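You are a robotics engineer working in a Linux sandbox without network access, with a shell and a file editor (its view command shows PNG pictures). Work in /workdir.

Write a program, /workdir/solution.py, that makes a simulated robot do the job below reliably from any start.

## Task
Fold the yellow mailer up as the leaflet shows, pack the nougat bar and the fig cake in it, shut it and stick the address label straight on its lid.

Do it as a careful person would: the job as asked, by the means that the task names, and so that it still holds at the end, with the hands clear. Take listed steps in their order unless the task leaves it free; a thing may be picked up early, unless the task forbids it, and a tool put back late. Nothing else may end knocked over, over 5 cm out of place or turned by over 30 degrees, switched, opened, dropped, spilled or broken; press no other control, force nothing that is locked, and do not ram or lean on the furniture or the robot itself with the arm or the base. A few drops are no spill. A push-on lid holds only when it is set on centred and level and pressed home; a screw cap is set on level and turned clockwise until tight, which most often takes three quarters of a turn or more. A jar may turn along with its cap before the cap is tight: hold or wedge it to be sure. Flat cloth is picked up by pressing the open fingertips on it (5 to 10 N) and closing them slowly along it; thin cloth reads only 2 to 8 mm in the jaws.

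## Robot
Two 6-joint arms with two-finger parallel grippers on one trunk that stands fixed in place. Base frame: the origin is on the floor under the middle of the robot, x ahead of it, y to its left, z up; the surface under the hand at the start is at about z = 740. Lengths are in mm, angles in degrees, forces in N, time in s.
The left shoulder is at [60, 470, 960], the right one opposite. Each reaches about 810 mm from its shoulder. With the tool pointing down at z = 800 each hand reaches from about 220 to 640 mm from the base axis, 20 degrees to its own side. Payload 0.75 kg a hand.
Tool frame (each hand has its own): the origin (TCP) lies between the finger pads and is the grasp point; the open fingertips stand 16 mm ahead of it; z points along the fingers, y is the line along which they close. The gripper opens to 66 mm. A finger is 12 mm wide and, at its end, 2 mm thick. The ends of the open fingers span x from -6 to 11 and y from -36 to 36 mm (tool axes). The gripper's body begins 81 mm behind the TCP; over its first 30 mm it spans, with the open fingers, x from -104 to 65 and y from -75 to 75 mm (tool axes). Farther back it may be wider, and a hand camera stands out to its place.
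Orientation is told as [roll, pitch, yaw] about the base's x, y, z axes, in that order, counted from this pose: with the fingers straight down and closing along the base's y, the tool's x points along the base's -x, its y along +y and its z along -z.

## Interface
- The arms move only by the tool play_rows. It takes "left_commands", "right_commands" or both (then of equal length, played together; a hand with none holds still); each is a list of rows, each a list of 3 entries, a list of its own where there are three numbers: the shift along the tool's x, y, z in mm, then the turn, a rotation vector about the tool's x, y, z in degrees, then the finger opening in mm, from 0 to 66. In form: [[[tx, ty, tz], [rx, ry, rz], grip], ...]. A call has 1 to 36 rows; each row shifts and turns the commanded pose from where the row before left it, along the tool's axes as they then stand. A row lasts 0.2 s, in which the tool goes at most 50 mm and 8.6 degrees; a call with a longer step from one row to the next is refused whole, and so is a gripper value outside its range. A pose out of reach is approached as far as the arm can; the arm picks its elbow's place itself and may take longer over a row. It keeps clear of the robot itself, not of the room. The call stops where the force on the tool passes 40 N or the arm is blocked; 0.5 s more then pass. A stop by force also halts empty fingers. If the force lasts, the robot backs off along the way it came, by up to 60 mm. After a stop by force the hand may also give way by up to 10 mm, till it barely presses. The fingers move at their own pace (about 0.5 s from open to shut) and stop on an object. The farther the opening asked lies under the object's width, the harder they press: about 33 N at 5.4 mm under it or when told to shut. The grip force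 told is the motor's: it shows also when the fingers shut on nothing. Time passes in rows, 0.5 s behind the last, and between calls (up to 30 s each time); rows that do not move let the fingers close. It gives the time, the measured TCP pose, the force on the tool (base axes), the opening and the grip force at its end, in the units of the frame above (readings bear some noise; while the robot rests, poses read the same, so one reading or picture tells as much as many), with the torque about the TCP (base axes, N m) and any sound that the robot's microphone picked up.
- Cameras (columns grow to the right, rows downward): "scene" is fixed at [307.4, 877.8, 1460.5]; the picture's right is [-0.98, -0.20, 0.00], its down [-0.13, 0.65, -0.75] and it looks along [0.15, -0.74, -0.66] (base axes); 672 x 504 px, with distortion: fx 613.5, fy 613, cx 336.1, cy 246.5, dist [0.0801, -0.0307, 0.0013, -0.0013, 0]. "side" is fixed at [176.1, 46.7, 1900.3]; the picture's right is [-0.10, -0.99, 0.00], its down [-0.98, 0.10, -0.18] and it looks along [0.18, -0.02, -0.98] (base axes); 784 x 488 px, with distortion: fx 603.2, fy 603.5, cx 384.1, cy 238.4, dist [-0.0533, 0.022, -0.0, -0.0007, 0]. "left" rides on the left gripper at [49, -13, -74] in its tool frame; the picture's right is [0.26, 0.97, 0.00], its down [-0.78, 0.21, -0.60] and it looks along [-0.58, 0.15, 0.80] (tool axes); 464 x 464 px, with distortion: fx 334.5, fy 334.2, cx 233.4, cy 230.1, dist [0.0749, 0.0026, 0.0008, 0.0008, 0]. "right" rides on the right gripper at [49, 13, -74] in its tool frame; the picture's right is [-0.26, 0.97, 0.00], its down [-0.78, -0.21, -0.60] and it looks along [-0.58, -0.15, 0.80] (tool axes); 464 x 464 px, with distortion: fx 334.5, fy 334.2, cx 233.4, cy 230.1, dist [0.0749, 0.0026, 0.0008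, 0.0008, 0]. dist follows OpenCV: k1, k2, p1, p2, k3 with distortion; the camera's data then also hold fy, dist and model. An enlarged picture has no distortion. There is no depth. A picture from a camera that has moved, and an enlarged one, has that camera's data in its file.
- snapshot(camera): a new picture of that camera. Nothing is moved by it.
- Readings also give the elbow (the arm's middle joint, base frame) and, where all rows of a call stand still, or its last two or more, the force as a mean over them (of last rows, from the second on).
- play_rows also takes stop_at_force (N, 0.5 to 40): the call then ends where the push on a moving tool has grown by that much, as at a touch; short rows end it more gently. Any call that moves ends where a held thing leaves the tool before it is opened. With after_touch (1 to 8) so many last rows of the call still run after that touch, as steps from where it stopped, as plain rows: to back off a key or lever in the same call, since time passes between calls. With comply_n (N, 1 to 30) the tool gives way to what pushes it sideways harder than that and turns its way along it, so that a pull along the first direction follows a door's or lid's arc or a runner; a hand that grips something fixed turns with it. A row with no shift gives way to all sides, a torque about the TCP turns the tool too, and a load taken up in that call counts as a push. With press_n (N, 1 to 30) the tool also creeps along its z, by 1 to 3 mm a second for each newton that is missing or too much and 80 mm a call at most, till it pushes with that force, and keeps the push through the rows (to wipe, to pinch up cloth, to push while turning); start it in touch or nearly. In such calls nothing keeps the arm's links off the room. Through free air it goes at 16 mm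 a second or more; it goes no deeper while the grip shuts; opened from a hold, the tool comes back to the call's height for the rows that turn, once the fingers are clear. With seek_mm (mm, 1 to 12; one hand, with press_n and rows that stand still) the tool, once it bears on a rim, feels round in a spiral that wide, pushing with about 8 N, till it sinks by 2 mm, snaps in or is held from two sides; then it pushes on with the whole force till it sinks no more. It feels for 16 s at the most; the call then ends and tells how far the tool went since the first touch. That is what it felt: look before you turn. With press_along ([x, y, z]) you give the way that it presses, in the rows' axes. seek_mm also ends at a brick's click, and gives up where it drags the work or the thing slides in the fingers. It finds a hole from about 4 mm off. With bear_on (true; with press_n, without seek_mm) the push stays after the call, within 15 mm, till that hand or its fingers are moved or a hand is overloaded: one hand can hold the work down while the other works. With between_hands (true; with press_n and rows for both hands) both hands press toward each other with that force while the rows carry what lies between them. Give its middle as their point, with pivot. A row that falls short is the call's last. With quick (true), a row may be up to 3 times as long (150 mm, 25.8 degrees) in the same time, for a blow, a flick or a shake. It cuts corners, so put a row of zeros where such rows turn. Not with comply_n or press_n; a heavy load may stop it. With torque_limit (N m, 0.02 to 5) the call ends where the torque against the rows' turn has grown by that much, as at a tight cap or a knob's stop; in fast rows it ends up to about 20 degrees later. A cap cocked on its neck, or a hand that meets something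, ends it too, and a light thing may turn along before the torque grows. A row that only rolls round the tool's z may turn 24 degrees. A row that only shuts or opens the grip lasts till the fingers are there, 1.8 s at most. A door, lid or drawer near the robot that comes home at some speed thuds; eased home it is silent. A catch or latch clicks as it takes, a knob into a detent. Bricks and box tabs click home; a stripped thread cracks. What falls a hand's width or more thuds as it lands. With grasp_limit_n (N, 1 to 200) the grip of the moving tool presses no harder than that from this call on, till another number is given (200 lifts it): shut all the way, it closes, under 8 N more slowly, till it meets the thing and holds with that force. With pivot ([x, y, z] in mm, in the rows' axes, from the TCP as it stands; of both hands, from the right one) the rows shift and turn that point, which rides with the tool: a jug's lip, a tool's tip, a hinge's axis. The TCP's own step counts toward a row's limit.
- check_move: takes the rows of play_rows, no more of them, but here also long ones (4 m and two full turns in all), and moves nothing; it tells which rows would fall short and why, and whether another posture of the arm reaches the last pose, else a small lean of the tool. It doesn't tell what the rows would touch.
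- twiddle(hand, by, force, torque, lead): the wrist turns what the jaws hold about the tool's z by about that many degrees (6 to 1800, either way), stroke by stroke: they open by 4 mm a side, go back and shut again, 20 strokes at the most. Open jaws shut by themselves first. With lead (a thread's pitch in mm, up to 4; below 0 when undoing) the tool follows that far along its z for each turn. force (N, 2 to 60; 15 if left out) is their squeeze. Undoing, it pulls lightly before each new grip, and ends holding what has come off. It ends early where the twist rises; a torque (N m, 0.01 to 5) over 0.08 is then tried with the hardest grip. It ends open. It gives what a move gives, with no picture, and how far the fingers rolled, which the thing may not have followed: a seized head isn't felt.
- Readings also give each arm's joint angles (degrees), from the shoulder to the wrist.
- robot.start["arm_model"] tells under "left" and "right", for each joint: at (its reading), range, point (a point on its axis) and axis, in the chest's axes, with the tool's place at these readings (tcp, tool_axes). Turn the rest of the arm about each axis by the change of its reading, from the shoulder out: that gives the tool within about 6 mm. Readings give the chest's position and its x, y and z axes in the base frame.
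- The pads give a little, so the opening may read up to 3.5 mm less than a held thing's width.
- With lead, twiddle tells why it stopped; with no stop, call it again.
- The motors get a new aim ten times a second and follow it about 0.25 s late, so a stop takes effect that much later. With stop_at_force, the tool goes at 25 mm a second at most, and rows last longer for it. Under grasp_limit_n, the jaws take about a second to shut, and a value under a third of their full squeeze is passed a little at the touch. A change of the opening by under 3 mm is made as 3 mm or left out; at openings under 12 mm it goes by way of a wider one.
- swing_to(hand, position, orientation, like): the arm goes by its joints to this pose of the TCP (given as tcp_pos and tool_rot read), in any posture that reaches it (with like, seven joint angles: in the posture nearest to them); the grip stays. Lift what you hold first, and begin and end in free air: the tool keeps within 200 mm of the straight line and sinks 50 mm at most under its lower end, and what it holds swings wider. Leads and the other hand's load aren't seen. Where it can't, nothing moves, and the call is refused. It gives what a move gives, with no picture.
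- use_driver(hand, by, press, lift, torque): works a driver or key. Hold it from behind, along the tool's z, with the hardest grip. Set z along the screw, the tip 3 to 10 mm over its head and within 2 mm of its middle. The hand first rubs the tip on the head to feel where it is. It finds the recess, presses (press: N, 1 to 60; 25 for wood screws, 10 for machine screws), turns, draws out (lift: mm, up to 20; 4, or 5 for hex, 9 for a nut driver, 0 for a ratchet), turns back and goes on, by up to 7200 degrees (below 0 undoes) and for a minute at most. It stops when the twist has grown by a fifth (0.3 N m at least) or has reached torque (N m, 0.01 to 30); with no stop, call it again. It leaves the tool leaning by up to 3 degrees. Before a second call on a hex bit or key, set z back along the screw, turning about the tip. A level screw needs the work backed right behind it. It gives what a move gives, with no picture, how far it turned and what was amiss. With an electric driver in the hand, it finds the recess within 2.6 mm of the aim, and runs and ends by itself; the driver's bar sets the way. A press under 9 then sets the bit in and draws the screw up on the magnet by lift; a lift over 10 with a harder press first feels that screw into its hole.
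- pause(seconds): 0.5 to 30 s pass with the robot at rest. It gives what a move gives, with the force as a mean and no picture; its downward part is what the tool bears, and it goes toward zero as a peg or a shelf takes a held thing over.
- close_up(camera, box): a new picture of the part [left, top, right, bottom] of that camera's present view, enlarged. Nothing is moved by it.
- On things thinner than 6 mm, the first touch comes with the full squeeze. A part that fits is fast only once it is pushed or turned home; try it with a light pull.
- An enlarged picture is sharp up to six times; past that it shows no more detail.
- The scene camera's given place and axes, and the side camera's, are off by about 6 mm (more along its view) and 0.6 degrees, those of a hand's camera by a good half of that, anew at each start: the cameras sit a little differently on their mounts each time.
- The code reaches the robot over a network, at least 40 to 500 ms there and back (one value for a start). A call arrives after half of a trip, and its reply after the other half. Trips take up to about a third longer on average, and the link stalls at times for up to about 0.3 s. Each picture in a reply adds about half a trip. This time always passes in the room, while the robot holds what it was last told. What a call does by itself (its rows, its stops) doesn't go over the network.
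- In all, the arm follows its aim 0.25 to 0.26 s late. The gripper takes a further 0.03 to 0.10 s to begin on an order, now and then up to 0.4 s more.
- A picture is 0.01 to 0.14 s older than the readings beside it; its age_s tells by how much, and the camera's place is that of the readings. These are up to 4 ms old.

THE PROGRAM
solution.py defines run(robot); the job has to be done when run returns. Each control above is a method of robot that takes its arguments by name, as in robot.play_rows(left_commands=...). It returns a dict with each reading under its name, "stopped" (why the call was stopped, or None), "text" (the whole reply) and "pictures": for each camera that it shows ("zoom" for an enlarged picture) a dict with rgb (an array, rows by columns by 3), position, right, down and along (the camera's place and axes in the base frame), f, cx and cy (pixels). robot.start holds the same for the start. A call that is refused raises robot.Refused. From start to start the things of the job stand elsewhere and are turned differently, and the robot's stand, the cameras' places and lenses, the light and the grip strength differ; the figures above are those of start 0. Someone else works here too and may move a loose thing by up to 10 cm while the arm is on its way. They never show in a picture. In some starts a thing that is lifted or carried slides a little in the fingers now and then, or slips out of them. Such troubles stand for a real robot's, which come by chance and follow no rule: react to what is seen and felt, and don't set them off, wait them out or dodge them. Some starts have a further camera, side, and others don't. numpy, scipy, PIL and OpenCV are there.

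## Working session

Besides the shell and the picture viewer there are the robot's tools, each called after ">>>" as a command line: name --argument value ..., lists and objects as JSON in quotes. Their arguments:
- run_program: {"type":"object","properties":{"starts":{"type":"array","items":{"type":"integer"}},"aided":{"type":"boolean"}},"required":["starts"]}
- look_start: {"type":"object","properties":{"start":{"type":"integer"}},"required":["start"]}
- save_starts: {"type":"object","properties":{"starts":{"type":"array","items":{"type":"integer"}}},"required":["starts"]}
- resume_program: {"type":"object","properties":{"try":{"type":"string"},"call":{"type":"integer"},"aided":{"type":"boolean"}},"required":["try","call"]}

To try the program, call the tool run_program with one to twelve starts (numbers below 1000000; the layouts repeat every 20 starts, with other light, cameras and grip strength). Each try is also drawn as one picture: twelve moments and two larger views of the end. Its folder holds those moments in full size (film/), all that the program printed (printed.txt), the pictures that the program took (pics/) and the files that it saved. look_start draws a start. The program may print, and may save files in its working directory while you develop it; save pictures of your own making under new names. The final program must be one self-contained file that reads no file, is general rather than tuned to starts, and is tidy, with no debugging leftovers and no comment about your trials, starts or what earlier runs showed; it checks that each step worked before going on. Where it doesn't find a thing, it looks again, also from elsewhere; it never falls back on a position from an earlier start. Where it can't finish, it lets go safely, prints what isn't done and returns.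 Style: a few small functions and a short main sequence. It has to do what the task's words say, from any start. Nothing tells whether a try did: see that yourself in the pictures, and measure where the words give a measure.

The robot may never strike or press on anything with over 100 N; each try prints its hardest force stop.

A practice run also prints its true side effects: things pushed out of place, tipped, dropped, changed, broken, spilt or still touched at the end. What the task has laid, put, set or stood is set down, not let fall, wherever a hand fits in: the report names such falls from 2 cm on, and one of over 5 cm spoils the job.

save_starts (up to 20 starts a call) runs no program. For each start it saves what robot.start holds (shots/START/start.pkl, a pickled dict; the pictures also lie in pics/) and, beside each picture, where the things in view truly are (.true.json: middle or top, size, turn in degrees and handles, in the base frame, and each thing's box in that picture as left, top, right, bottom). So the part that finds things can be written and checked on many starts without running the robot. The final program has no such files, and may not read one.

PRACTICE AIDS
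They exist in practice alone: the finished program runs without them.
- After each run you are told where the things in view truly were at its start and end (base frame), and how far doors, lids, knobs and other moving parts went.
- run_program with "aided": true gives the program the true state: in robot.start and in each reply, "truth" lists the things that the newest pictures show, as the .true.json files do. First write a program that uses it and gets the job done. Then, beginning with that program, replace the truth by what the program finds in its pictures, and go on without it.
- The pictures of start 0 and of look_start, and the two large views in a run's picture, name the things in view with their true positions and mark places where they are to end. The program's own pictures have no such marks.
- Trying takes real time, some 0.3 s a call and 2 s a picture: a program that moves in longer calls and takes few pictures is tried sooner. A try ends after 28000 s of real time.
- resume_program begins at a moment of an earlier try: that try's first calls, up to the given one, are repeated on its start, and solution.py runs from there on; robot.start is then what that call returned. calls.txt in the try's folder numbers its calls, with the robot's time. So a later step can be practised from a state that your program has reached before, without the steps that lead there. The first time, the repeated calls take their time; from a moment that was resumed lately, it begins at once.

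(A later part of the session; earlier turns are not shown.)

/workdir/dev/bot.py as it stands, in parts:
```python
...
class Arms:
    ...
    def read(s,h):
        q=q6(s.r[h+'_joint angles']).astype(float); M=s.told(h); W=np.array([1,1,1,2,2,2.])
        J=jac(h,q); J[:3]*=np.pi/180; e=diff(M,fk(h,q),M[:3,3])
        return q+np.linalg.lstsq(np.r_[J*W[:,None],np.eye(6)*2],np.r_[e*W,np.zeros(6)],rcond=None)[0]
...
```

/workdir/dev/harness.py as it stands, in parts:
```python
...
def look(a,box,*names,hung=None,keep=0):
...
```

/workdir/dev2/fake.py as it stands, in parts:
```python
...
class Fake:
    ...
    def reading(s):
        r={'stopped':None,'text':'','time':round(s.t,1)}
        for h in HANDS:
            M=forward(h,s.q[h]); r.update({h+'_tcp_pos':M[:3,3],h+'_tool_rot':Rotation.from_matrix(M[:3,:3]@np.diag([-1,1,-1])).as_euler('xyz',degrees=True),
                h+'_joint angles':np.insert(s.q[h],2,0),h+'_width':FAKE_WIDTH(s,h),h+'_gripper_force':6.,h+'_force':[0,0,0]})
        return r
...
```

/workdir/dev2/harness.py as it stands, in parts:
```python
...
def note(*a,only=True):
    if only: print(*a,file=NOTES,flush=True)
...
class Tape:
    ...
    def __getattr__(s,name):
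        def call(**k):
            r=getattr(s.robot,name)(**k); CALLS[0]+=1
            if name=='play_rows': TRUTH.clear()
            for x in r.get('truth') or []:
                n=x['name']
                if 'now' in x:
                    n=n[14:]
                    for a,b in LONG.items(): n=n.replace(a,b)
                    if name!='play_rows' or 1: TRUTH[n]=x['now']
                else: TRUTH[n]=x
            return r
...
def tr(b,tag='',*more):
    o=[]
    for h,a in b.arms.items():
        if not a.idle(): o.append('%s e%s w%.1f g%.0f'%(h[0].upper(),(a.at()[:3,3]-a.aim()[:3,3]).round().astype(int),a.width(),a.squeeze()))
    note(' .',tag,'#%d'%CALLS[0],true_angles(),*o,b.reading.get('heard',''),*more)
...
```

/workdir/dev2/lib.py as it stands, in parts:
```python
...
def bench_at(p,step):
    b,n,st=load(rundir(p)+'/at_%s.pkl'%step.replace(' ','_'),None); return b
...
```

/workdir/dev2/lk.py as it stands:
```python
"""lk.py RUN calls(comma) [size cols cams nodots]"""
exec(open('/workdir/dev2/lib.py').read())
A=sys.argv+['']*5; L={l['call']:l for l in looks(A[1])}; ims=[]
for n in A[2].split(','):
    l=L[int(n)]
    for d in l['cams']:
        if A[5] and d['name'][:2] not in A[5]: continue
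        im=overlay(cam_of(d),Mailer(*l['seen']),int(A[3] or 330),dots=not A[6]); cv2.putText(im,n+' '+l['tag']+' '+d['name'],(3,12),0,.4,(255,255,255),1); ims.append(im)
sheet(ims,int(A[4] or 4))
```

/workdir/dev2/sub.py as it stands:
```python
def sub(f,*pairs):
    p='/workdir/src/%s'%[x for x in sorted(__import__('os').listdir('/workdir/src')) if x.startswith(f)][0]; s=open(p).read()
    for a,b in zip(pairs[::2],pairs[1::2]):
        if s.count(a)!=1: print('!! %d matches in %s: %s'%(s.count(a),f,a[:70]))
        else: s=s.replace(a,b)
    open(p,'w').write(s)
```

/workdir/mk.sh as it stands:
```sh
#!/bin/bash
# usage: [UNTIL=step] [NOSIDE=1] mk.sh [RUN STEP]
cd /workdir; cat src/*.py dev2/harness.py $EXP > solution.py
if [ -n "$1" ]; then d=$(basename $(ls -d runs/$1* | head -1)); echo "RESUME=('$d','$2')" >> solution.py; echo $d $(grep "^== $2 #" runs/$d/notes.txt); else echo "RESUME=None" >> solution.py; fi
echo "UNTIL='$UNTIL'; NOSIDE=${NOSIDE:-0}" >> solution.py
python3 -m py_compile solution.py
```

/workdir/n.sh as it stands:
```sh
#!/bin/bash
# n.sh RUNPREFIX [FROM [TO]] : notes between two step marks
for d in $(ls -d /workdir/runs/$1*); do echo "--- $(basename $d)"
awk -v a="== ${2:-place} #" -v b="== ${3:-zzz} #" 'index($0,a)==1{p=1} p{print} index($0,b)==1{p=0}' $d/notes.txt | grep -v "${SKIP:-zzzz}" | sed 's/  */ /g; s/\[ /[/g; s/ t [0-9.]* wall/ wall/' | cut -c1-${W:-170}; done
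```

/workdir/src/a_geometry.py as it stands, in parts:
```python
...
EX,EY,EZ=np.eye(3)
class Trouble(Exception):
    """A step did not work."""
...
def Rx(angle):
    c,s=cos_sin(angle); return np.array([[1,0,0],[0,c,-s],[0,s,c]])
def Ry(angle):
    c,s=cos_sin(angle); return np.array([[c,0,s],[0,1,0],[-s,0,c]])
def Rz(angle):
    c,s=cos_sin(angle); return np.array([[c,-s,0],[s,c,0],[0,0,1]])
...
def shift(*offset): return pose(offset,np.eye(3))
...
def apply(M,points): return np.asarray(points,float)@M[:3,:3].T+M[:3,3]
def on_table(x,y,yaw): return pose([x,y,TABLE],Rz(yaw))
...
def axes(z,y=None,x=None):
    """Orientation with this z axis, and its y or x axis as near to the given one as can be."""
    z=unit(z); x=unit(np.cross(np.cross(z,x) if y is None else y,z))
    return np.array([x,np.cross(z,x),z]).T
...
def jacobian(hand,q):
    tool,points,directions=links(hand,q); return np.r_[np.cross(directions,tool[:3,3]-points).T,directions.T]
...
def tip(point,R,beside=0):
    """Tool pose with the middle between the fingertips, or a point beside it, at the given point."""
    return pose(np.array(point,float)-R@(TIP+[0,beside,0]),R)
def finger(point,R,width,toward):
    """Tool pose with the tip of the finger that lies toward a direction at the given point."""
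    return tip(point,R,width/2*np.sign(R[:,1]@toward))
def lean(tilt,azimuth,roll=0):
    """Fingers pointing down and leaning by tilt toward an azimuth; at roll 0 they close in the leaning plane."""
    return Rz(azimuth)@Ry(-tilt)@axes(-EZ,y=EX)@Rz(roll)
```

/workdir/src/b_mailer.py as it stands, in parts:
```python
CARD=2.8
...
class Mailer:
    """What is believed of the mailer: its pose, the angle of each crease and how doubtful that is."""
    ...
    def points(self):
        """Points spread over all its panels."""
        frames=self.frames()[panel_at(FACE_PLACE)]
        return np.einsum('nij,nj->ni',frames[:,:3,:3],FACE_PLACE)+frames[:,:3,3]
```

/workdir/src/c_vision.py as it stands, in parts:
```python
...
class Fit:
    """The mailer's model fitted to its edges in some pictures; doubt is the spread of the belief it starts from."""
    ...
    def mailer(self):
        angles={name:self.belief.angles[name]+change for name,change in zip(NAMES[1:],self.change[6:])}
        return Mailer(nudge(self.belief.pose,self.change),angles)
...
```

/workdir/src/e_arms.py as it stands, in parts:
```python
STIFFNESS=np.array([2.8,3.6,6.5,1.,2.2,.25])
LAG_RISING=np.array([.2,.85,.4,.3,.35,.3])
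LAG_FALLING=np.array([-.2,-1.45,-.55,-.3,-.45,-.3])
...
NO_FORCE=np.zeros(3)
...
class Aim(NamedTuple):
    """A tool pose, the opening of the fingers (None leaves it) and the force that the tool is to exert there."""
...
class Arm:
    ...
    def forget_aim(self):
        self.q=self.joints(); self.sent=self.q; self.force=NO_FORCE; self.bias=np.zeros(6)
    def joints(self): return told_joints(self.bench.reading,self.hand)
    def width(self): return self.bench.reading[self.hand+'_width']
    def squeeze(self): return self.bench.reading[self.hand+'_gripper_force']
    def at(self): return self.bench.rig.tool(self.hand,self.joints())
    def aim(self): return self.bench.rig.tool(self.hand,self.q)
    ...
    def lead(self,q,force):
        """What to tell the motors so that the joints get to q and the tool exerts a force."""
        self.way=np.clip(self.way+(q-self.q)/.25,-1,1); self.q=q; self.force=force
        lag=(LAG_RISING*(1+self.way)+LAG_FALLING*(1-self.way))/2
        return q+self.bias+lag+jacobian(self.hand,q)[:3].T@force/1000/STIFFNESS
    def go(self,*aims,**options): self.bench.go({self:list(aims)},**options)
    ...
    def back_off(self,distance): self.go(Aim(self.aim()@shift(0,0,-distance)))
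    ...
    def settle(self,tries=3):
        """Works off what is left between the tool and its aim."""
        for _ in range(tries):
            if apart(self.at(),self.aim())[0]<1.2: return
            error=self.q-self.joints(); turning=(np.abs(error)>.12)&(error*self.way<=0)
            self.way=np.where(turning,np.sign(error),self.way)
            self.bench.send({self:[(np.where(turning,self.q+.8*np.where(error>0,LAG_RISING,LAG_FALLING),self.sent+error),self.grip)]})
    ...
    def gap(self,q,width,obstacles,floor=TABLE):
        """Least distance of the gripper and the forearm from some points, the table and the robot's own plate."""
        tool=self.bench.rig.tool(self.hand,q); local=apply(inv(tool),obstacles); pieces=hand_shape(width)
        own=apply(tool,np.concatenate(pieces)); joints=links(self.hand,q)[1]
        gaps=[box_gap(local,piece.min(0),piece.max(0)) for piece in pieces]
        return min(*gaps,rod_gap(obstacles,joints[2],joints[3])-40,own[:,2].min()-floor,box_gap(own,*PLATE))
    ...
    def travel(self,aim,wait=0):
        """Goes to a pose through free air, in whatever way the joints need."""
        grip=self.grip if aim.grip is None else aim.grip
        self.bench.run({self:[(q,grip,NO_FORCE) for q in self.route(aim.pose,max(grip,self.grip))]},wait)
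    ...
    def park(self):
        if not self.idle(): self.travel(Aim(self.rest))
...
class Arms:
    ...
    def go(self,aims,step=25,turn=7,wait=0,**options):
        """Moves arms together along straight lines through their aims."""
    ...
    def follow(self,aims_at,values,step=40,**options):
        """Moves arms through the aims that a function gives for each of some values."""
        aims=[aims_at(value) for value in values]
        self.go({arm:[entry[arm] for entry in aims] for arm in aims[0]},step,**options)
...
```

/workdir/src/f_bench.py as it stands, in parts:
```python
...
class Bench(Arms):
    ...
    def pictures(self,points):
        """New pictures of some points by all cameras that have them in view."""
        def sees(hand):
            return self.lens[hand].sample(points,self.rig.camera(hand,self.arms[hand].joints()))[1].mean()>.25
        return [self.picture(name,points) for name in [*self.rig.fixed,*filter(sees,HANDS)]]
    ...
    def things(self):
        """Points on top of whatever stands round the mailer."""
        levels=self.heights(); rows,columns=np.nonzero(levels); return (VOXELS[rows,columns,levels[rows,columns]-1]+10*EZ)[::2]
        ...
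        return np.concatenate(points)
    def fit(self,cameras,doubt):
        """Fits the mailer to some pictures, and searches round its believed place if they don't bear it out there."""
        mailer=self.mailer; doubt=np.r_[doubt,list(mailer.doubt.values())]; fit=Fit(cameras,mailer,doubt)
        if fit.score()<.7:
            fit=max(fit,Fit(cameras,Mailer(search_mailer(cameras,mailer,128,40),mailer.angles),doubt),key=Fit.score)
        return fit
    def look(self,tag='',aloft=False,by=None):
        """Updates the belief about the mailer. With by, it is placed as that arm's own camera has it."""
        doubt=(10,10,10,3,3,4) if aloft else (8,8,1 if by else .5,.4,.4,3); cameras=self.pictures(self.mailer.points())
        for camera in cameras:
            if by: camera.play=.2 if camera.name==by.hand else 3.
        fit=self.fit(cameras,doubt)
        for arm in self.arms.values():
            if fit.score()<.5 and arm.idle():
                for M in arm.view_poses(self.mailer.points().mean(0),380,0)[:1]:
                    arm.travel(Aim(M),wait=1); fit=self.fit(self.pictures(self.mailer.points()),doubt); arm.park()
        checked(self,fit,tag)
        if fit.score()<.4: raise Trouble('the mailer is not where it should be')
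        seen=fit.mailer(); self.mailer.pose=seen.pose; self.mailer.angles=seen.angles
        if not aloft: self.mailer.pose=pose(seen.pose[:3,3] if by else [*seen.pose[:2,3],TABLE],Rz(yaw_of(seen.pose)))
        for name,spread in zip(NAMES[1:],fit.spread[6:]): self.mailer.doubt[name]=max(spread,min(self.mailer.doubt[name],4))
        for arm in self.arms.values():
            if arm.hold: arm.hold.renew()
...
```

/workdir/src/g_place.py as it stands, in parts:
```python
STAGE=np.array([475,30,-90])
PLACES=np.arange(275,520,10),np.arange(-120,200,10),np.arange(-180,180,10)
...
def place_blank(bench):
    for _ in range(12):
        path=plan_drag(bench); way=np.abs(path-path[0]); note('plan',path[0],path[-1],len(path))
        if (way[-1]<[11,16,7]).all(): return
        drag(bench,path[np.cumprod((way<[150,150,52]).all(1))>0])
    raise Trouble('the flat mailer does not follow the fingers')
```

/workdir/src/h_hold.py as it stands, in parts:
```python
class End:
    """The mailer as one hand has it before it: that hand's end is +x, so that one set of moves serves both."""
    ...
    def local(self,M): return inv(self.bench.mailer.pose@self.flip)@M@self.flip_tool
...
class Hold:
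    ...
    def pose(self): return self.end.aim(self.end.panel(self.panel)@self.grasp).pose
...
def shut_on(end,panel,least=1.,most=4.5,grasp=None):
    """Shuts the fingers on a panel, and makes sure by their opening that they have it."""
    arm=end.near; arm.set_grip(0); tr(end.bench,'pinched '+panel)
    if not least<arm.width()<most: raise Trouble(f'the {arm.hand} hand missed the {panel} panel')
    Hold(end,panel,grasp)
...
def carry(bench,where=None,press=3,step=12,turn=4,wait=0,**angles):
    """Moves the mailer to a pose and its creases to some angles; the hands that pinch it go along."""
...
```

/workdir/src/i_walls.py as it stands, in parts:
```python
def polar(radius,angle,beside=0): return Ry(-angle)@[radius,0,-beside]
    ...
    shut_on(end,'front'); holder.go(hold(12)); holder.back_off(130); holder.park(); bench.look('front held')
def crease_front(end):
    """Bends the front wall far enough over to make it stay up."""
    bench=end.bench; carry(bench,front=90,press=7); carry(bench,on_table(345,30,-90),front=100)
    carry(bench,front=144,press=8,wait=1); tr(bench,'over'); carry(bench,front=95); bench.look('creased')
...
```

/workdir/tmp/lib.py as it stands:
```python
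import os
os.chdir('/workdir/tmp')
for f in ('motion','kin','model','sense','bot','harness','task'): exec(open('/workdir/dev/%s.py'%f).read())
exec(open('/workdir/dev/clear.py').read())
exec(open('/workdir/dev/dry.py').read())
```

```bash
cd /workdir; SKIP="^plan\|^spots" ./n.sh 063 place
```

```text
--- 063_start1
== place #42 wall 151
 route right 21 margin -2 [145. 30.]
 . dragged #48 L e[-4 -6 2] w0.0 g26 R e[14 -11 1] w0.0 g26 
look dragged #53 scsiri 0.91 [546 -22 0 58] e[4 2 0] 
 . dragged #60 L e[-4 -6 1] w0.0 g25 R e[8 -4 3] w0.0 g26 
look dragged #65 scsiri 0.88 [515 -47 0 20] e[4 2 -1] 
 . dragged #72 L e[-2 -5 1] w0.0 g26 R e[9 -4 4] w0.0 g25 
look dragged #78 scsileri 0.91 [462 -36 0 -26] e[5 3 -1] 
 route left 4 margin 2 [38. 1.]
 route right 12 margin 5 [7. 36.]
 . dragged #84 L e[-2 -4 2] w0.0 g26 R e[7 -5 4] w0.0 g26 
look dragged #90 scsileri 0.94 [437 -16 0 -57] e[5 3 0] 
 . dragged #96 L e[-3 -4 2] w0.0 g26 R e[6 -1 3] w0.0 g25 
look dragged #101 scsiri 0.95 [432 7 0 -82] e[6 2 0] 
 . dragged #107 L e[0 -3 2] w0.0 g26 R e[9 -4 3] w0.0 g26 
look dragged #112 scsiri 0.95 [429 19 0 -89] e[6 3 0] 
== front #112 wall 446
look edge #118 scsileri 0.92 [428 18 0 -89] e[5 2 0] 
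 . down #124 L e[2 2 2] w30.5 g1 R e[1 2 5] w0.0 g25 
 . load #126 L e[4 1 2] w32.1 g8 R e[5 1 5] w0.0 g26 
 . front 6 #127 L e[29 6 7] w30.0 g0 R e[1 1 6] w0.0 g26 
 . front 72 #128 L e[10 3 4] w30.0 g0 R e[1 1 6] w0.0 g26 
look pushed #131 scsile 0.76 [431 21 0 -89] e[6 3 -1] front=78(0)
TEXT []
TROUBLE stopped in row 3 (right hand): the force on the tool passed its limit at 40 N (the readings are from after the stop); the commanded pose is now the measured one #
--- 063_start14
== place #45 wall 188
 . dragged #52 L e[-2 1 0] w0.0 g26 R e[-5 4 1] w0.0 g25 
look dragged #58 scsileri 0.92 [415 41 0 -90] e[-2 6 0] 
== front #58 wall 263
look edge #64 scsileri 0.93 [414 40 0 -90] e[-3 5 0] 
 . down #70 L e[-1 3 0] w30.4 g0 R e[1 2 3] w0.0 g26 
 . load #72 L e[6 4 0] w32.0 g6 R e[2 1 3] w0.0 g26 
 . front 6 #73 L e[28 6 8] w30.0 g0 R e[-2 2 4] w0.0 g26 
 . front 72 #74 L e[9 5 2] w30.0 g0 R e[-3 2 4] w0.0 g26 
look pushed #77 scsile 0.82 [413 43 0 -90] e[-3 6 0] front=75(0)
 . front 72 #78 L e[8 1 3] w2.3 g0 R e[-5 3 3] w0.0 g26 
 . pinched front #79 L e[6 1 2] w0.0 g26 R e[-5 3 3] w0.0 g26 
TROUBLE the left hand missed the front panel #79
--- 063_start3
== place #82 wall 273
 . dragged #89 L e[-1 0 1] w0.0 g25 R e[0 2 -1] w0.0 g25 
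look dragged #93 scsi 0.94 [363 55 0 -92] e[-3 5 0] 
 . dragged #99 L e[-2 -1 0] w0.0 g25 R e[-4 3 -2] w0.0 g25 
look dragged #104 scsile 0.96 [419 30 0 -92] e[-3 5 0] 
== front #104 wall 388
look edge #109 scsile 0.95 [423 29 0 -92] e[1 4 0] 
 . down #115 L e[1 4 0] w30.2 g1 R e[-1 2 1] w0.0 g25 
 . load #117 L e[2 3 0] w32.5 g8 R e[0 2 1] w0.0 g25 
 . front 6 #118 L e[29 8 6] w30.0 g0 R e[-6 3 1] w0.0 g25 
 . front 72 #119 L e[8 5 -2] w30.0 g0 R e[-6 3 1] w0.0 g25 
look pushed #122 scsile 0.79 [421 32 0 -93] e[-3 6 0] front=74(0)
 . front 72 #123 L e[5 5 -4] w11.0 g0 R e[-5 6 1] w0.0 g25 
 . pinched front #124 L e[4 4 -4] w0.0 g26 R e[-5 6 1] w0.0 g25 
TROUBLE the left hand missed the front panel #124
--- 063_start9
== place #36 wall 143
 . dragged #42 L e[11 3 3] w0.0 g25 R e[0 -4 2] w0.0 g25 
look dragged #46 scsi 0.38 [359 1 0 177] e[11 0 -3] ouR=-0(-6)
TROUBLE the mailer is not where it should be #46
```

```bash
cd /workdir && grep spots runs/063_start9/notes.txt; ls runs/063_start9/film | tail -4; python3 dev2/lk.py 063_start9 46 500 2 '' 1
```

```text
spots ((120, -85), (-120, 85)) [365. -50. 190.]
08_74s.png
09_86s.png
10_104s.png
11_106s.png
```

View /workdir/tmp/a.png

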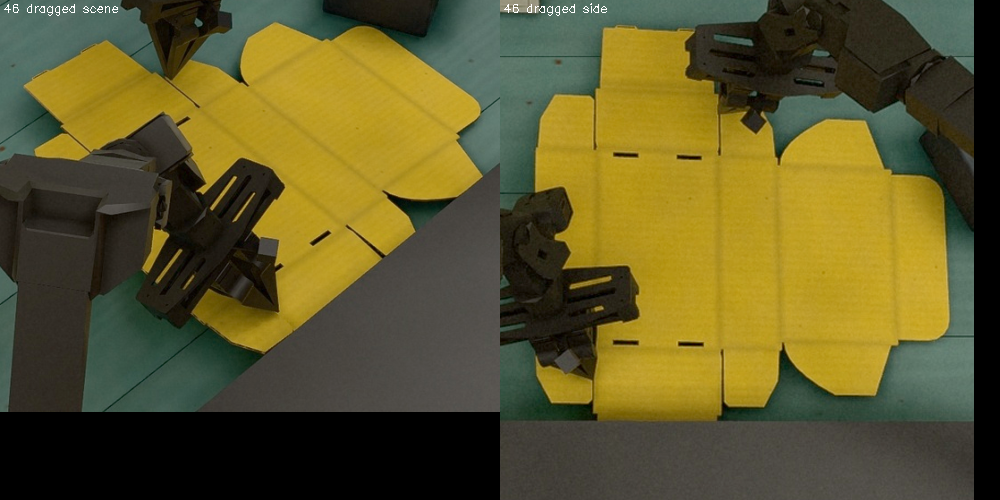

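```bash
cd /workdir && sed -i "s/if name!='play_rows' or 1: TRUTH\[n\]=x\['now'\]/TRUTH[n]=x['now']; TRUTH['@'+n]=x/" dev2/harness.py && cat > tmp/x1.py <<'EOF'
def raise_front(end):
    bench=end.bench; lifter,holder=end.near,end.far
    crease=pose([30,-59,CARD/2],Rz(-90))
    for Y,press,N,tilt,skew,yaw in ((2,20,18,5,2,-8),(80,14,12,5,2,-8),(135,14,12,5,2,-8),(80,14,12,0,0,0),(80,14,12,-8,0,0),(80,14,12,15,0,0),(2,20,18,-8,0,0)):
        def hold(height,force=NO_FORCE,y=6): return end.aim(tip([30,Y+y,height],lean(42,0,90)),0,force)
        def stand(radius,height,force=NO_FORCE):
            R=Rz(yaw)@Ry(tilt)@axes(-EZ,y=EX)@Ry(skew); return end.aim(crease@pose([radius,0,height-CARD/2]-R@[-3,15,14.5],R),30,crease[:3,:3]@force)
        if Y>100: continue
        holder.travel(hold(35)); lifter.travel(stand(64.5,35),wait=1); bench.look('edge',by=lifter)
        bench.go({holder:hold(10),lifter:stand(64.5,8)}); holder.settle(2); lifter.settle(2)
        bench.go({holder:[hold(3),hold(3,-press*EZ)],lifter:[stand(64.5,0),stand(64.5,0,-8*EZ)]},step=4)
        holder.go(hold(3,-6*EY-press*EZ),hold(3,-6*EY-press*EZ,-3.5),step=3); bench.mailer.pose=bench.mailer.pose@shift(0,-5,0)
        bench.go({lifter:stand(59.5,0,-N*EX-2*EZ),holder:hold(3,-.6*N*EY-press*EZ,0)}); p0=lifter.at()[:3,3]; note('TRIAL',Y,press,N,tilt,skew,yaw)
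        for z in (0,1,2,3,5,7,9,12,15,20):
            lifter.go(stand(59.5,z,-N*EX+min(z/3,1.5)*EZ)); f=TRUTH.get('@front',{})
            note('   z',z,lifter.at()[:3,3]-p0,'w%.1f g%.1f'%(lifter.width(),lifter.squeeze()),'front',TRUTH.get('front'),'back',TRUTH.get('back'),f.get('centre'),bench.reading['left_force'])
            if lifter.at()[0,3]-p0[0]>12: break
        bench.go({lifter:Aim(lifter.at()),holder:hold(3)}); bench.go({lifter:stand(75,35),holder:hold(35)})
    raise Trouble('end')
EOF
EXP=tmp/x1.py ./mk.sh 063_start14 front
```

```text
063_start14 == front #58 t 142.0 wall 263
```

>>> resume_program --try "063_start14" --call 58 --aided true

```text
start 14: the program ran to its end; ended at 183 s after 31 calls; force stops 0; side effects: none; picture: runs/064_start14/film.png
truly, at the start (base frame, mm): yellow mailer middle [311.0, 121.0, 741.0], turned -84.0 degrees; nougat bar middle [556.0, 412.0, 748.0], turned -69.0 degrees; yellow mailer inside top [315.0, 121.0, 743.0], turned -84.0 degrees; fig cake middle [407.0, 398.0, 749.0], turned 109.0 degrees; address label middle [466.0, -327.0, 816.0], turned -55.0 degrees; yellow mailer right outer wall middle [323.0, -6.0, 741.0], turned to -0.0 degrees (shut 90.0, open 0.0); yellow mailer right front ear middle [236.0, -8.0, 741.0], turned to -0.0 degrees (shut 90.0, open 0.0); yellow mailer right wall top middle [326.0, -39.0, 741.0], turned to 0.0 degrees (shut 90.0, open 0.0); yellow mailer right inner wall middle [329.0, -71.0, 741.0], turned to 0.0 degrees (shut 90.0, open 0.0); yellow mailer right back ear middle [409.0, 9.0, 741.0], turned to 0.0 degrees (shut 90.0, open 0.0); yellow mailer left back ear middle [386.0, 250.0, 741.0], turned to 0.0 degrees (shut 90.0, open 0.0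); yellow mailer front wall middle [223.0, 112.0, 741.0], turned to 0.0 degrees (shut 90.0, open 0.0); yellow mailer left lid wing middle [476.0, 246.0, 741.0], turned to 0.0 degrees (shut 90.0, open 0.0); yellow mailer left inner wall middle [292.0, 313.0, 741.0], turned to 0.0 degrees (shut 90.0, open 0.0); yellow mailer left wall top middle [295.0, 281.0, 741.0], turned to 0.0 degrees (shut 90.0, open 0.0); yellow mailer back wall middle [399.0, 130.0, 741.0], turned to -0.0 degrees (shut 90.0, open 0.0)
truly, at the end (base frame, mm): yellow mailer middle [424.0, 40.0, 742.0], turned -91.0 degrees; nougat bar middle [556.0, 412.0, 748.0], turned -69.0 degrees; yellow mailer inside top [428.0, 40.0, 743.0], turned -91.0 degrees; fig cake middle [407.0, 398.0, 749.0], turned 109.0 degrees; address label middle [466.0, -327.0, 816.0], turned -55.0 degrees; yellow mailer back wall middle [512.0, 39.0, 741.0], turned to 0.0 degrees (shut 90.0, open 0.0); yellow mailer front wall middle [335.0, 42.0, 742.0], turned to 0.0 degrees (shut 90.0, open 0.0); yellow mailer left front ear middle [338.0, 163.0, 742.0], turned to 0.0 degrees (shut 90.0, open 0.0); yellow mailer lid middle [599.0, 38.0, 742.0], turned to 0.0 degrees (shut 90.0, open 0.0); yellow mailer left back ear middle [512.0, 160.0, 742.0], turned to 0.1 degrees (shut 90.0, open 0.0); yellow mailer left outer wall middle [425.0, 168.0, 742.0], turned to 0.0 degrees (shut 90.0, open 0.0); yellow mailer right back ear middle [509.0, -82.0, 742.0], turned to 0.1 degrees (shut 90.0, open 0.0); yellow mailer left lid wing middle [602.0, 147.0, 742.0], turned to 0.0 degrees (shut 90.0, open 0.0); yellow mailer right front ear middle [335.0, -79.0, 742.0], turned to 0.0 degrees (shut 90.0, open 0.0); yellow mailer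 right lid wing middle [599.0, -71.0, 742.0], turned to 0.0 degrees (shut 90.0, open 0.0); yellow mailer right outer wall middle [422.0, -88.0, 742.0], turned to 0.1 degrees (shut 90.0, open 0.0)
truly, parts that move: yellow mailer right outer wall turns from 90 (shut) to 0 (open) degrees: -0 at the start, -0 to 0.1 on the way, 0.1 at the end; yellow mailer right front ear turns from 90 (shut) to 0 (open) degrees: -0 at the start, -0 to -0 on the way, 0 at the end; yellow mailer right wall top turns from 90 (shut) to 0 (open) degrees: 0 at the start, 0 to 0.1 on the way, 0.1 at the end; yellow mailer right inner wall turns from 90 (shut) to 0 (open) degrees: 0 at the start, 0 to 0 on the way, -0 at the end; yellow mailer right back ear turns from 90 (shut) to 0 (open) degrees: 0 at the start, 0 to 0.1 on the way, 0.1 at the end; yellow mailer left back ear turns from 90 (shut) to 0 (open) degrees: 0 at the start, 0 to 0.1 on the way, 0.1 at the end; yellow mailer front wall turns from 90 (shut) to 0 (open) degrees: 0 at the start, 0 to 7.9 on the way, 0 at the end; yellow mailer left lid wing turns from 90 (shut) to 0 (open) degrees: 0 at the start, 0 to 0 on the way, 0 at the end
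TROUBLE front the right hand cannot reach [501.  61. 772.]
```

```bash
cd /workdir && ./n.sh 064 front
```

```text
--- 064_start14
== front #58 wall 241
look edge #64 scsileri 0.92 [414 40 0 -90] e[-3 5 0] 
TRIAL 2 20 18 5 2 -8
 z 0 [0.2 0.1 -0. ] w32.8 g8.3 front -0.0 back 0.0 [325.0, 35.0, 741.0] [-22.4, 7.2, 10.5]
 z 1 [0.3 0.1 0.1] w32.8 g8.5 front 0.0 back 0.0 [325.0, 35.0, 742.0] [-20.5, 5.4, 5.2]
 z 2 [0.2 0.1 0.1] w32.8 g8.7 front 0.0 back 0.0 [325.0, 35.0, 742.0] [-14.7, -3.9, 0.3]
 z 3 [5.9 3.7 0.6] w31.6 g5.3 front 0.0 back -0.0 [330.0, 38.0, 742.0] [-9.8, -6.7, -4.6]
 z 5 [5.9 3.9 3.1] w32.0 g5.9 front 2.4 back -0.0 [330.0, 38.0, 743.0] [-12.1, -0.5, -7.1]
 z 7 [6. 4.1 4.8] w32.0 g6.1 front 4.0 back -0.0 [331.0, 38.0, 744.0] [-11.3, -2.7, -7.9]
 z 9 [6.2 3.9 6.9] w31.6 g5.6 front 5.9 back -0.0 [331.0, 38.0, 745.0] [-12.2, -1.8, -8.0]
 z 12 [6. 4.3 9. ] w31.6 g4.6 front 7.9 back -0.0 [331.0, 38.0, 746.0] [-11.4, -2.1, -8.4]
 z 15 [21.8 10. 17.9] w30.0 g0.0 front 0.0 back 0.0 [330.0, 38.0, 741.0] [-1.4, 2.7, -5.7]
look edge #89 scsileri 0.91 [421 46 0 -91] e[-3 6 0] 
TROUBLE the right hand cannot reach [501. 61. 772.] #89
```

```bash
cd /workdir && cat > tmp/p1.py <<'EOF'
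exec(open('/workdir/dev2/sub.py').read())
s=open('/workdir/src/i_walls.py').read(); a=s.index('def raise_front'); b=s.index('def crease_front')
s=s[:a]+'''def raise_front(end):
    """One hand lifts the blank's front edge, rolls a fingertip under it, pushes the wall up and pinches it.

    The other hand holds the blank down: behind the back crease while the edge hangs by friction, then on the base.
    """
    bench=end.bench; lifter,holder=end.near,end.far; place_blank(bench); front=pose([30,-59,CARD/2],Rz(-90))
    def hold(height,force=NO_FORCE,rock=5,y=68):
        R=Rx(-rock)@lean(40,0,90); return end.aim(finger([30,y,height+3.5],R,66,EY),66,force)
    def corner(point,tilt,skew,yaw,width,force):
        R=Rz(yaw)@Ry(tilt)@axes(-EZ,y=EX)@Ry(skew); return end.aim(front@pose(point-R@[8,width/2,14.5],R),width,front[:3,:3]@force)
    def stand(radius,height,force=NO_FORCE): return corner(np.array([radius,0,height-CARD/2]),5,-2,8,30,force)
    def arc(key):
        angle,radius,inward,upward,*posture,rock=key; end['front']=angle
        return {lifter:corner(polar(radius,angle,CARD/2),*posture,polar(-inward,angle,-upward)),holder:hold(3,-(2+.6*inward)*EY-19*EZ,rock)}
    def move(*keys): bench.follow(arc,keys,step=8,turn=4); tr(bench,'front %d'%keys[-1][0],TRUTH.get('front'),TRUTH.get('back'),TRUTH.get('@front',{}).get('centre'))
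    holder.travel(hold(35,y=76)); lifter.travel(stand(64.5,35),wait=1); bench.look('edge',by=lifter)
    bench.go({holder:hold(10,y=76),lifter:stand(64.5,8)}); holder.settle(2); lifter.settle(2)
    bench.go({holder:[hold(3,y=76),hold(3,-14*EZ,y=76)],lifter:[stand(64.5,0),stand(64.5,0,-8*EZ)]},step=4); tr(bench,'down')
    holder.go(hold(3,-6*EY-14*EZ,y=76),hold(3,-6*EY-14*EZ,y=66),step=3); bench.mailer.pose=bench.mailer.pose@shift(0,-5,0)
    move((0,59.5,15,-2,5,-2,8,30,5))
    move((4,59.5,15,1,5,-2,8,30,5),(11,59.5,15,1,5,-2,8,30,5))
    move((11,59.5,15,1,5,22,8,30,5),(11,59.5,15,1,18,22,-12,30,5))
    move((16,59.5,12,4,25,22,-12,30,4),(22,59.5,9,6,25,22,-12,30,2))
    move(*[(*key,6,24,22,-12,30,-1) for key in ((30,59,8),(40,58,6),(50,56,5))],(60,52,4,6,22,12,-6,30,-1),(72,45,0,6,18,0,0,30,-1))
    bench.look('pushed',or_else=[{'front':0}])
    if end['front']<50: raise Trouble('the front wall slipped off the finger')
    move(*[(72,radius,0,4,18,skew,0,width,-1) for radius,skew,width in ((43,-5,20),(38,-10,12),(38,-10,6),(38,-10,2.8))])
    shut_on(end,'front'); holder.go(hold(12)); holder.back_off(130); holder.park(); bench.look('front held')
'''+s[b:]
open('/workdir/src/i_walls.py','w').write(s)
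sub('g',"STAGE=np.array([475,30,-90])","STAGE=np.array([455,20,-90])")
sub('f',"def fit(self,cameras,doubt):","def fit(self,cameras,doubt,or_else=()):",
"fit=Fit(cameras,mailer,doubt)\n","fit=max([Fit(cameras,Mailer(mailer.pose,mailer.angles|other),doubt) for other in ({},*or_else)],key=Fit.score)\n",
"def look(self,tag='',aloft=False,by=None):","def look(self,tag='',aloft=False,by=None,or_else=()):",
"        fit=self.fit(cameras,doubt)\n","        fit=self.fit(cameras,doubt,or_else)\n","self.pictures(self.mailer.points()),doubt); arm.park()","self.pictures(self.mailer.points()),doubt,or_else); arm.park()")
EOF
python3 tmp/p1.py; cat > tmp/l1.py <<'EOF'
exec(open('/workdir/dev2/lib.py').read())
b=bench_at('063_start14','front'); end=End(b,'left'); front=pose([30,-59,CARD/2],Rz(-90))
def hold(height,force=NO_FORCE,rock=5,y=68):
    R=Rx(-rock)@lean(40,0,90); return end.aim(finger([30,y,height+3.5],R,66,EY),66,force)
def corner(point,tilt,skew,yaw,width,force):
    R=Rz(yaw)@Ry(tilt)@axes(-EZ,y=EX)@Ry(skew); return end.aim(front@pose(point-R@[8,width/2,14.5],R),width,front[:3,:3]@force)
for P in ((405,20,-90),(416,46,-83),(416,46,-97),(390,0,-97),(390,46,-83)):
    b.mailer.pose=on_table(*P); print(P)
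    for arm,a in [(end.far,hold(3,-13*EY-20*EZ,y=76))]+[(end.near,corner(polar(59.5,k[0],1.4),*k[1:],30,-15*EX)) for k in ((0,5,-2,8),(11,18,22,-12),(22,25,22,-12),(72,18,0,0),(72,18,-10,0))]:
        q=b.rig.joints(arm.hand,a.pose); d=jacobian(arm.hand,q)[:3].T@a.force/1000/STIFFNESS
        print('  ',arm.hand,q,(q+d)[1].round(),round(arm.gap(q,30,b.things(),0)),end.local(a.pose)[:3,3], [apply(end.local(a.pose),[x,y*33,15]) for x in (-3,8) for y in (1,-1)] if arm is end.far and P[0]==405 else '')
EOF
python3 tmp/l1.py
```

```text
(405, 20, -90)
   right [ 43.   60.5  58.4  44.8  45.9 102.8] 65.0 98 [18.8 44.  18.8] [array([26.1,  9.9,  8.3]), array([26.1, 75.7,  2.6]), array([34.5, 10.5, 15.4]), array([34.5, 76.3,  9.6])]
   left [ 62.3  41.2  87.7  -2.9  44.8 -33.8] 41.0 40 [  20.7 -106.    16. ] 
   left [ 68.9  56.5  59.1 -19.   83.   -0.6] 56.0 31 [  19.7 -104.2   26. ] 
   left [ 71.   55.6  60.1 -24.7  83.9   4.4] 55.0 24 [  19.3 -103.    38.2] 
   left [ 63.6  36.   85.9 -19.6  49.9 -14.9] 36.0 71 [ 22.  -68.9  76. ] 
   left [ 61.4  31.   95.6 -16.8  35.3 -18. ] 31.0 71 [ 24.6 -69.3  77.1] 
(416, 46, -83)
   right [ 43.8  73.6  31.2  38.3  60.2 109.6] 78.0 101 [18.8 44.  18.8] 
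   left [ 60.8  40.3  89.5  -3.5  44.2 -27.8] 40.0 52 [  20.7 -106.    16. ] 
   left [ 66.6  56.4  59.5 -17.2  84.3   3.5] 56.0 46 [  19.7 -104.2   26. ] 
   left [ 68.7  55.8  59.7 -22.9  85.9   8.1] 56.0 39 [  19.3 -103.    38.2] 
   left [ 62.   35.2  87.3 -20.2  51.   -9.2] 35.0 78 [ 22.  -68.9  76. ] 
   left [ 60.2  30.1  97.4 -19.3  36.  -10.3] 30.0 76 [ 24.6 -69.3  77.1] 
(416, 46, -97)
   right [ 44.6  63.4  52.4  40.6  42.7 113.9] 67.0 111 [18.8 44.  18.8] 
   left [ 58.1  37.2  95.8  -1.8  40.1 -45.5] 37.0 54 [  20.7 -106.    16. ] 
   left [ 66.7  48.8  75.  -22.8  72.5  -5. ] 48.0 41 [  19.7 -104.2   26. ] 
   left [ 68.9  47.5  76.9 -28.8  72.7   1.3] 47.0 34 [  19.3 -103.    38.2] 
   left [ 59.5  31.3  94.7 -19.4  42.9 -24.5] 31.0 82 [ 22.  -68.9  76. ] 
   left [ 56.4  27.2 102.6 -12.   29.6 -32.7] 27.0 84 [ 24.6 -69.3  77.1] 
(390, 0, -97)
   right [43.  52.9 74.5 51.7 35.9 98.7] 57.0 92 [18.8 44.  18.8] 
   left [ 63.7  41.2  87.7  -2.3  44.5 -39.8] 41.0 28 [  20.7 -106.    16. ] 
   left [ 71.1  55.3  61.7 -20.7  80.3  -4.1] 55.0 15 [  19.7 -104.2   26. ] 
   left [ 73.2  54.   63.3 -26.6  80.6   1.3] 54.0 8 [  19.3 -103.    38.2] 
   left [ 65.   35.8  86.2 -19.   48.2 -20.6] 35.0 57 [ 22.  -68.9  76. ] 
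   left [ 62.4  31.1  95.4 -14.1  34.  -25.7] 31.0 60 [ 24.6 -69.3  77.1] 
(390, 46, -83)
   right [ 45.6  66.3  46.3  41.5  53.2 104.9] 70.0 117 [18.8 44.  18.8] 
   left [ 63.6  38.6  93.   -3.9  42.6 -24.6] 38.0 26 [  20.7 -106.    16. ] 
   left [ 69.2  54.3  63.7 -16.3  82.9   6.3] 54.0 20 [  19.7 -104.2   26. ] 
   left [ 71.3  53.9  63.6 -21.9  85.   11. ] 54.0 13 [  19.3 -103.    38.2] 
   left [ 64.9  33.4  90.8 -20.8  50.4  -5.7] 33.0 53 [ 22.  -68.9  76. ] 
   left [ 63.3  28.3 100.7 -21.1  35.5  -5.7] 28.0 51 [ 24.6 -69.3  77.1] 
```

```bash
cd /workdir && cat > tmp/p1.py <<'EOF'
exec(open('/workdir/dev2/sub.py').read())
sub('g',"STAGE=np.array([455,20,-90])","STAGE=np.array([450,10,-100])")
sub('i',"R=Rx(-rock)@lean(40,0,90); return end.aim(finger([30,y,height+3.5],R,66,EY),66,force)","R=Rz(12)@Rx(-rock)@lean(40,0,90); return end.aim(finger([24,y,height+2],R,66,EY),66,force)")
EOF
python3 tmp/p1.py; sed -i 's/R=Rx(-rock)@lean(40,0,90); return end.aim(finger(\[30,y,height+3.5\]/R=Rz(12)@Rx(-rock)@lean(40,0,90); return end.aim(finger([24,y,height+2]/; s/for P in .*/for P in ((400,20,-100),(411,36,-93)):/' tmp/l1.py; python3 tmp/l1.py;  ./mk.sh 063_start14 front
```

```text
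(400, 20, -100)
   right [ 46.8  53.1  74.5  46.3  24.  117.8] 57.0 125 [19.7 42.3 17.3] 
   left [ 60.8  38.7  92.9  -1.7  41.6 -45.9] 38.0 40 [  20.7 -106.    16. ] 
   left [ 69.3  50.6  71.3 -22.7  74.1  -6.1] 50.0 26 [  19.7 -104.2   26. ] 
   left [ 71.4  49.2  73.4 -28.7  74.1   0.1] 49.0 19 [  19.3 -103.    38.2] 
   left [ 62.3  32.8  91.8 -18.9  44.1 -25.5] 32.0 68 [ 22.  -68.9  76. ] 
   left [ 59.2  28.7  99.8 -11.5  30.8 -33.5] 28.0 71 [ 24.6 -69.3  77.1] 
(411, 36, -93)
   right [ 46.2  58.7  62.6  41.8  32.9 118. ] 63.0 122 [19.7 42.3 17.3] 
   left [ 60.1  38.9  92.5  -2.4  42.1 -39.1] 38.0 47 [  20.7 -106.    16. ] 
   left [ 67.7  52.2  68.1 -20.7  77.4  -2.4] 52.0 36 [  19.7 -104.2   26. ] 
   left [ 69.8  51.   69.5 -26.6  78.    3.2] 51.0 30 [  19.3 -103.    38.2] 
   left [ 61.5  33.3  91.  -19.7  46.2 -19. ] 33.0 77 [ 22.  -68.9  76. ] 
   left [ 58.9  28.8  99.8 -15.   32.1 -24.3] 28.0 78 [ 24.6 -69.3  77.1] 
063_start14 == front #58 t 142.0 wall 263
```

>>> resume_program --try "063_start14" --call 58 --aided true

```text
start 14: the program ran to its end; ended at 231 s after 57 calls; force stops 0; side effects: sweets box front is still touched; picture: runs/065_start14/film.png
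truly, at the start (base frame, mm): yellow mailer middle [311.0, 121.0, 741.0], turned -84.0 degrees; nougat bar middle [556.0, 412.0, 748.0], turned -69.0 degrees; yellow mailer inside top [315.0, 121.0, 743.0], turned -84.0 degrees; fig cake middle [407.0, 398.0, 749.0], turned 109.0 degrees; address label middle [466.0, -327.0, 816.0], turned -55.0 degrees; yellow mailer right outer wall middle [323.0, -6.0, 741.0], turned to -0.0 degrees (shut 90.0, open 0.0); yellow mailer right front ear middle [236.0, -8.0, 741.0], turned to -0.0 degrees (shut 90.0, open 0.0); yellow mailer right wall top middle [326.0, -39.0, 741.0], turned to 0.0 degrees (shut 90.0, open 0.0); yellow mailer right inner wall middle [329.0, -71.0, 741.0], turned to 0.0 degrees (shut 90.0, open 0.0); yellow mailer right back ear middle [409.0, 9.0, 741.0], turned to 0.0 degrees (shut 90.0, open 0.0); yellow mailer left back ear middle [386.0, 250.0, 741.0], turned to 0.0 degrees (shut 90.0, open 0.0); yellow mailer front wall middle [223.0, 112.0, 741.0], turned to 0.0 degrees (shut 90.0, open 0.0); yellow mailer left lid wing middle [476.0, 246.0, 741.0], turned to 0.0 degrees (shut 90.0, open 0.0); yellow mailer left inner wall middle [292.0, 313.0, 741.0], turned to 0.0 degrees (shut 90.0, open 0.0); yellow mailer left wall top middle [295.0, 281.0, 741.0], turned to 0.0 degrees (shut 90.0, open 0.0); yellow mailer back wall middle [399.0, 130.0, 741.0], turned to -0.0 degrees (shut 90.0, open 0.0)
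truly, at the end (base frame, mm): yellow mailer middle [342.0, 29.0, 742.0], turned -89.0 degrees; nougat bar middle [556.0, 412.0, 748.0], turned -69.0 degrees; yellow mailer inside top [346.0, 29.0, 744.0], turned -89.0 degrees; fig cake middle [407.0, 398.0, 749.0], turned 109.0 degrees; address label middle [466.0, -327.0, 816.0], turned -55.0 degrees; yellow mailer front wall middle [289.0, 28.0, 771.0], turned to 101.6 degrees (shut 90.0, open 0.0); yellow mailer left front ear middle [287.0, 149.0, 770.0], turned to 0.0 degrees (shut 90.0, open 0.0); yellow mailer left outer wall middle [340.0, 157.0, 742.0], turned to 0.3 degrees (shut 90.0, open 0.0); yellow mailer right front ear middle [291.0, -93.0, 771.0], turned to 0.0 degrees (shut 90.0, open 0.0); yellow mailer back wall middle [431.0, 30.0, 742.0], turned to 0.4 degrees (shut 90.0, open 0.0); yellow mailer right outer wall middle [344.0, -99.0, 743.0], turned to 0.0 degrees (shut 90.0, open 0.0); yellow mailer left wall top middle [340.0, 190.0, 742.0], turned to 0.1 degrees (shut 90.0, open 0.0); yellow mailer left back ear middle [428.0, 151.0, 742.0], turned to 0.6 degrees (shut 90.0, open 0.0); yellow mailer left inner wall middle [339.0, 222.0, 742.0], turned to 0.0 degrees (shut 90.0, open 0.0); yellow mailer right wall top middle [344.0, -132.0, 743.0], turned to -0.0 degrees (shut 90.0, open 0.0); yellow mailer right back ear middle [431.0, -91.0, 742.0], turned to 0.1 degrees (shut 90.0, open 0.0)
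truly, parts that move: yellow mailer right outer wall turns from 90 (shut) to 0 (open) degrees: -0 at the start, -0 to 0.4 on the way, 0 at the end; yellow mailer right front ear turns from 90 (shut) to 0 (open) degrees: -0 at the start, -0 to -0 on the way, 0 at the end; yellow mailer right wall top turns from 90 (shut) to 0 (open) degrees: 0 at the start, 0 to 0.1 on the way, -0 at the end; yellow mailer right inner wall turns from 90 (shut) to 0 (open) degrees: 0 at the start, 0 to 0 on the way, 0 at the end; yellow mailer right back ear turns from 90 (shut) to 0 (open) degrees: 0 at the start, 0 to 0.1 on the way, 0.1 at the end; yellow mailer left back ear turns from 90 (shut) to 0 (open) degrees: 0 at the start, 0 to 0.7 on the way, 0.6 at the end; yellow mailer front wall turns from 90 (shut) to 0 (open) degrees: 0 at the start, 0 to 101.6 on the way, 101.6 at the end; yellow mailer left lid wing turns from 90 (shut) to 0 (open) degrees: 0 at the start, 0 to 0 on the way, 0 at the end
TROUBLE crease the left hand cannot reach [330.  48. 779.]
```

```bash
cd /workdir && ./n.sh 065 front
```

```text
--- 065_start14
== front #58 wall 1
plan [464.8 41.1 -89.7] [445. 10. -100.] 4
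spots ((-128, 0), (190, 0)) [445. 10. -100.]
 . dragged #64 L e[5 6 0] w0.0 g26 R e[-2 3 1] w0.0 g26 
look dragged #70 scsileri 0.93 [409 23 0 -95] e[-2 5 0] 
plan [458.4 19.5 -94.5] [445. 10. -100.] 2
spots ((-128, 0), (190, 0)) [445. 10. -100.]
 . dragged #76 L e[4 4 0] w0.0 g26 R e[-1 2 1] w0.0 g25 
look dragged #82 scsileri 0.93 [406 18 0 -96] e[-2 6 1] 
plan [455.7 12.6 -96.5] [445. 10. -100.] 2
look edge #88 scsileri 0.91 [406 18 0 -96] e[-2 6 1] 
 . down #94 L e[0 2 -1] w30.0 g0 R e[3 1 1] w65.5 g0 
 . front 0 #96 L e[4 1 0] w31.6 g4 R e[-3 2 1] w65.9 g0 -0.0 0.0 [319.0, 24.0, 742.0]
 . front 11 #97 L e[7 6 -6] w31.2 g4 R e[-7 4 1] w65.9 g0 1.1 1.3 [321.0, 28.0, 745.0]
 . front 11 #98 front=5 L e[17 9 -5] w31.2 g4 R e[-2 -1 0] w65.9 g0 4.7 0.2 [333.0, 32.0, 744.0]
 . front 22 #99 front=12 L e[15 9 -5] w30.8 g3 R e[-2 0 1] w65.9 g0 11.9 1.4 [334.0, 32.0, 751.0]
 . front 72 #100 front=60 L e[4 0 0] w30.4 g2 R e[-3 0 2] w65.5 g0 59.9 0.0 [347.0, 29.0, 767.0]
look pushed #103 scsile 0.88 [417 21 0 -101] e[-3 6 0] front=61
 . front 72 #105 front=67 L e[7 1 0] w2.7 g33 R e[-8 7 2] w65.9 g0 67.0 0.0 [363.0, 38.0, 768.0]
 . pinched front #106 front=67 L e[7 2 0] w2.7 g33 R e[-8 7 2] w65.9 g0 
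look front held #113 scsileri 0.86 [428 25 0 -101] e[-2 4 1] front=67
== crease #113 wall 255
TROUBLE the left hand cannot reach [330. 48. 779.] #115
```

```bash
cd /workdir && cat > tmp/l1.py <<'EOF'
exec(open('/workdir/dev2/lib.py').read())
b=bench_at('065_start14','crease'); arm=b.arms['left']; print(arm.q, arm.hold.grasp)
q=arm.q
for x,y,yaw in ((345,30,-90),(345,0,-90),(380,30,-100),(420,20,-100),(420,20,-90)):
  q=arm.q;print(x,y,yaw)
  for f in range(70,150,10):
    b.mailer.pose=on_table(x,y,yaw); b.mailer.angles['front']=f; q=b.rig.joints('left',arm.hold.pose(),q); print('  ',f,q)
    if q is None: break
EOF
python3 tmp/l1.py
```

```text
[ 57.5  32.1  99.7 -10.9  27.3 -36.2] [[   1.    -0.    -0.2   17.5]
 [   0.2   -0.1    1.  -116.4]
 [  -0.    -1.    -0.1   -3.2]
 [   0.     0.     0.     1. ]]
345 30 -90
   70 [ 69.   29.3 103.9 -17.9  31.5  -7.8]
   80 [ 63.7  30.5  99.2   0.9  37.3 -26.9]
   90 [ 58.7  33.5  93.3  13.7  46.1 -39.2]
   100 [ 54.2  37.9  86.3  22.3  56.3 -46.4]
   110 [ 50.3  43.6  78.2  28.5  67.2 -50.2]
   120 [ 47.   50.5  68.9  33.7  78.2 -51.6]
   130 [ 44.4  58.6  58.2  38.7  89.3 -50.7]
   140 [ 42.3  68.2  45.1  44.5 100.6 -47.3]
345 0 -90
   70 [ 70.4  33.2  96.3 -16.8  35.3  -8.1]
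   80 [ 65.3  34.5  91.6   0.4  40.9 -24.9]
   90 [ 60.5  37.5  85.5  12.8  49.4 -36.2]
   100 [ 56.2  42.   78.2  21.6  59.4 -43. ]
   110 [ 52.4  47.9  69.6  28.3  70.1 -46.5]
   120 [ 49.1  55.1  59.5  34.   81.2 -47.3]
   130 [ 46.5  64.1  46.8  39.8  92.8 -45.5]
   140 [ 44.4  76.8  27.3  47.3 105.7 -39.1]
380 30 -100
   70 [ 62.   29.1 104.4 -10.1  28.1 -30.7]
   80 [ 57.5  31.9  96.7   5.6  38.9 -46.4]
   90 [ 53.6  36.4  87.8  14.3  51.4 -54. ]
   100 [ 50.1  42.4  77.4  19.9  64.4 -57.4]
   110 [ 47.2  50.   65.4  24.4  77.8 -58.2]
   120 [ 44.8  59.5  50.6  28.8  91.8 -56.4]
   130 [ 42.9  73.6  27.4  35.1 108.4 -50.2]
   140 None
420 20 -100
   70 [ 58.   33.1  96.7  -6.9  31.2 -37.5]
   80 [ 54.1  36.5  87.9   6.2  43.3 -49.9]
   90 [ 50.6  41.8  77.4  13.7  56.8 -55.6]
   100 [ 47.5  48.9  64.7  18.8  71.  -57.7]
   110 [ 45.   58.5  48.5  23.4  86.3 -56.8]
   120 None
420 20 -90
   70 [ 60.7  35.1  92.8 -12.5  34.9 -21.1]
   80 [ 56.1  37.5  85.9   2.9  43.7 -35.7]
   90 [ 52.   41.7  77.4  13.   54.7 -44.1]
   100 [ 48.2  47.6  67.3  20.1  66.8 -48.3]
   110 [ 45.   55.4  54.7  25.9  79.7 -49.3]
   120 [ 42.3  66.2  37.1  31.8  94.2 -46.8]
   130 None
```

```bash
cd /workdir && cat > tmp/p1.py <<'EOF'
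exec(open('/workdir/dev2/sub.py').read())
sub('e',"self.q=self.joints(); self.sent=self.q; self.force","self.q=self.sprung=self.sent=self.joints(); self.force",
'''        self.way=np.clip(self.way+(q-self.q)/.25,-1,1); self.q=q; self.force=force
        lag=(LAG_RISING*(1+self.way)+LAG_FALLING*(1-self.way))/2
        return q+self.bias+lag+jacobian(self.hand,q)[:3].T@force/1000/STIFFNESS''',
'''        sprung=q+jacobian(self.hand,q)[:3].T@force/1000/STIFFNESS
        self.way=np.clip(self.way+(sprung-self.sprung)/.25,-1,1); self.q,self.sprung,self.force=q,sprung,force
        return sprung+self.bias+(LAG_RISING*(1+self.way)+LAG_FALLING*(1-self.way))/2''')
sub('i',"*EY-19*EZ,rock)","*EY-17*EZ,rock)","hold(3,-14*EZ,y=76)","hold(3,-10*EZ,y=76)","hold(3,-6*EY-14*EZ,y=76),hold(3,-6*EY-14*EZ,y=66)","hold(3,-5*EY-10*EZ,y=76),hold(3,-5*EY-10*EZ,y=66)",
"(43,-5,20),(38,-10,12),(38,-10,6),(38,-10,2.8)","(43,-7,20),(37,-15,12),(37,-15,6),(37,-15,2.8)","carry(bench,on_table(345,30,-90),front=100)","carry(bench,on_table(330,45,-88),front=100)")
sub('g',"if (way[-1]<[11,16,7]).all()","if (way[-1]<[14,18,8]).all()")
EOF
python3 tmp/p1.py; echo "
_load=load
def load(p,t):
    r=_load(p,t)
    for a in r[0].arms.values(): a.__dict__.setdefault('sprung',a.q)
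    return r" > tmp/compat.py; EXP=tmp/compat.py ./mk.sh 063_start14 front
```

```text
063_start14 == front #58 t 142.0 wall 263
```

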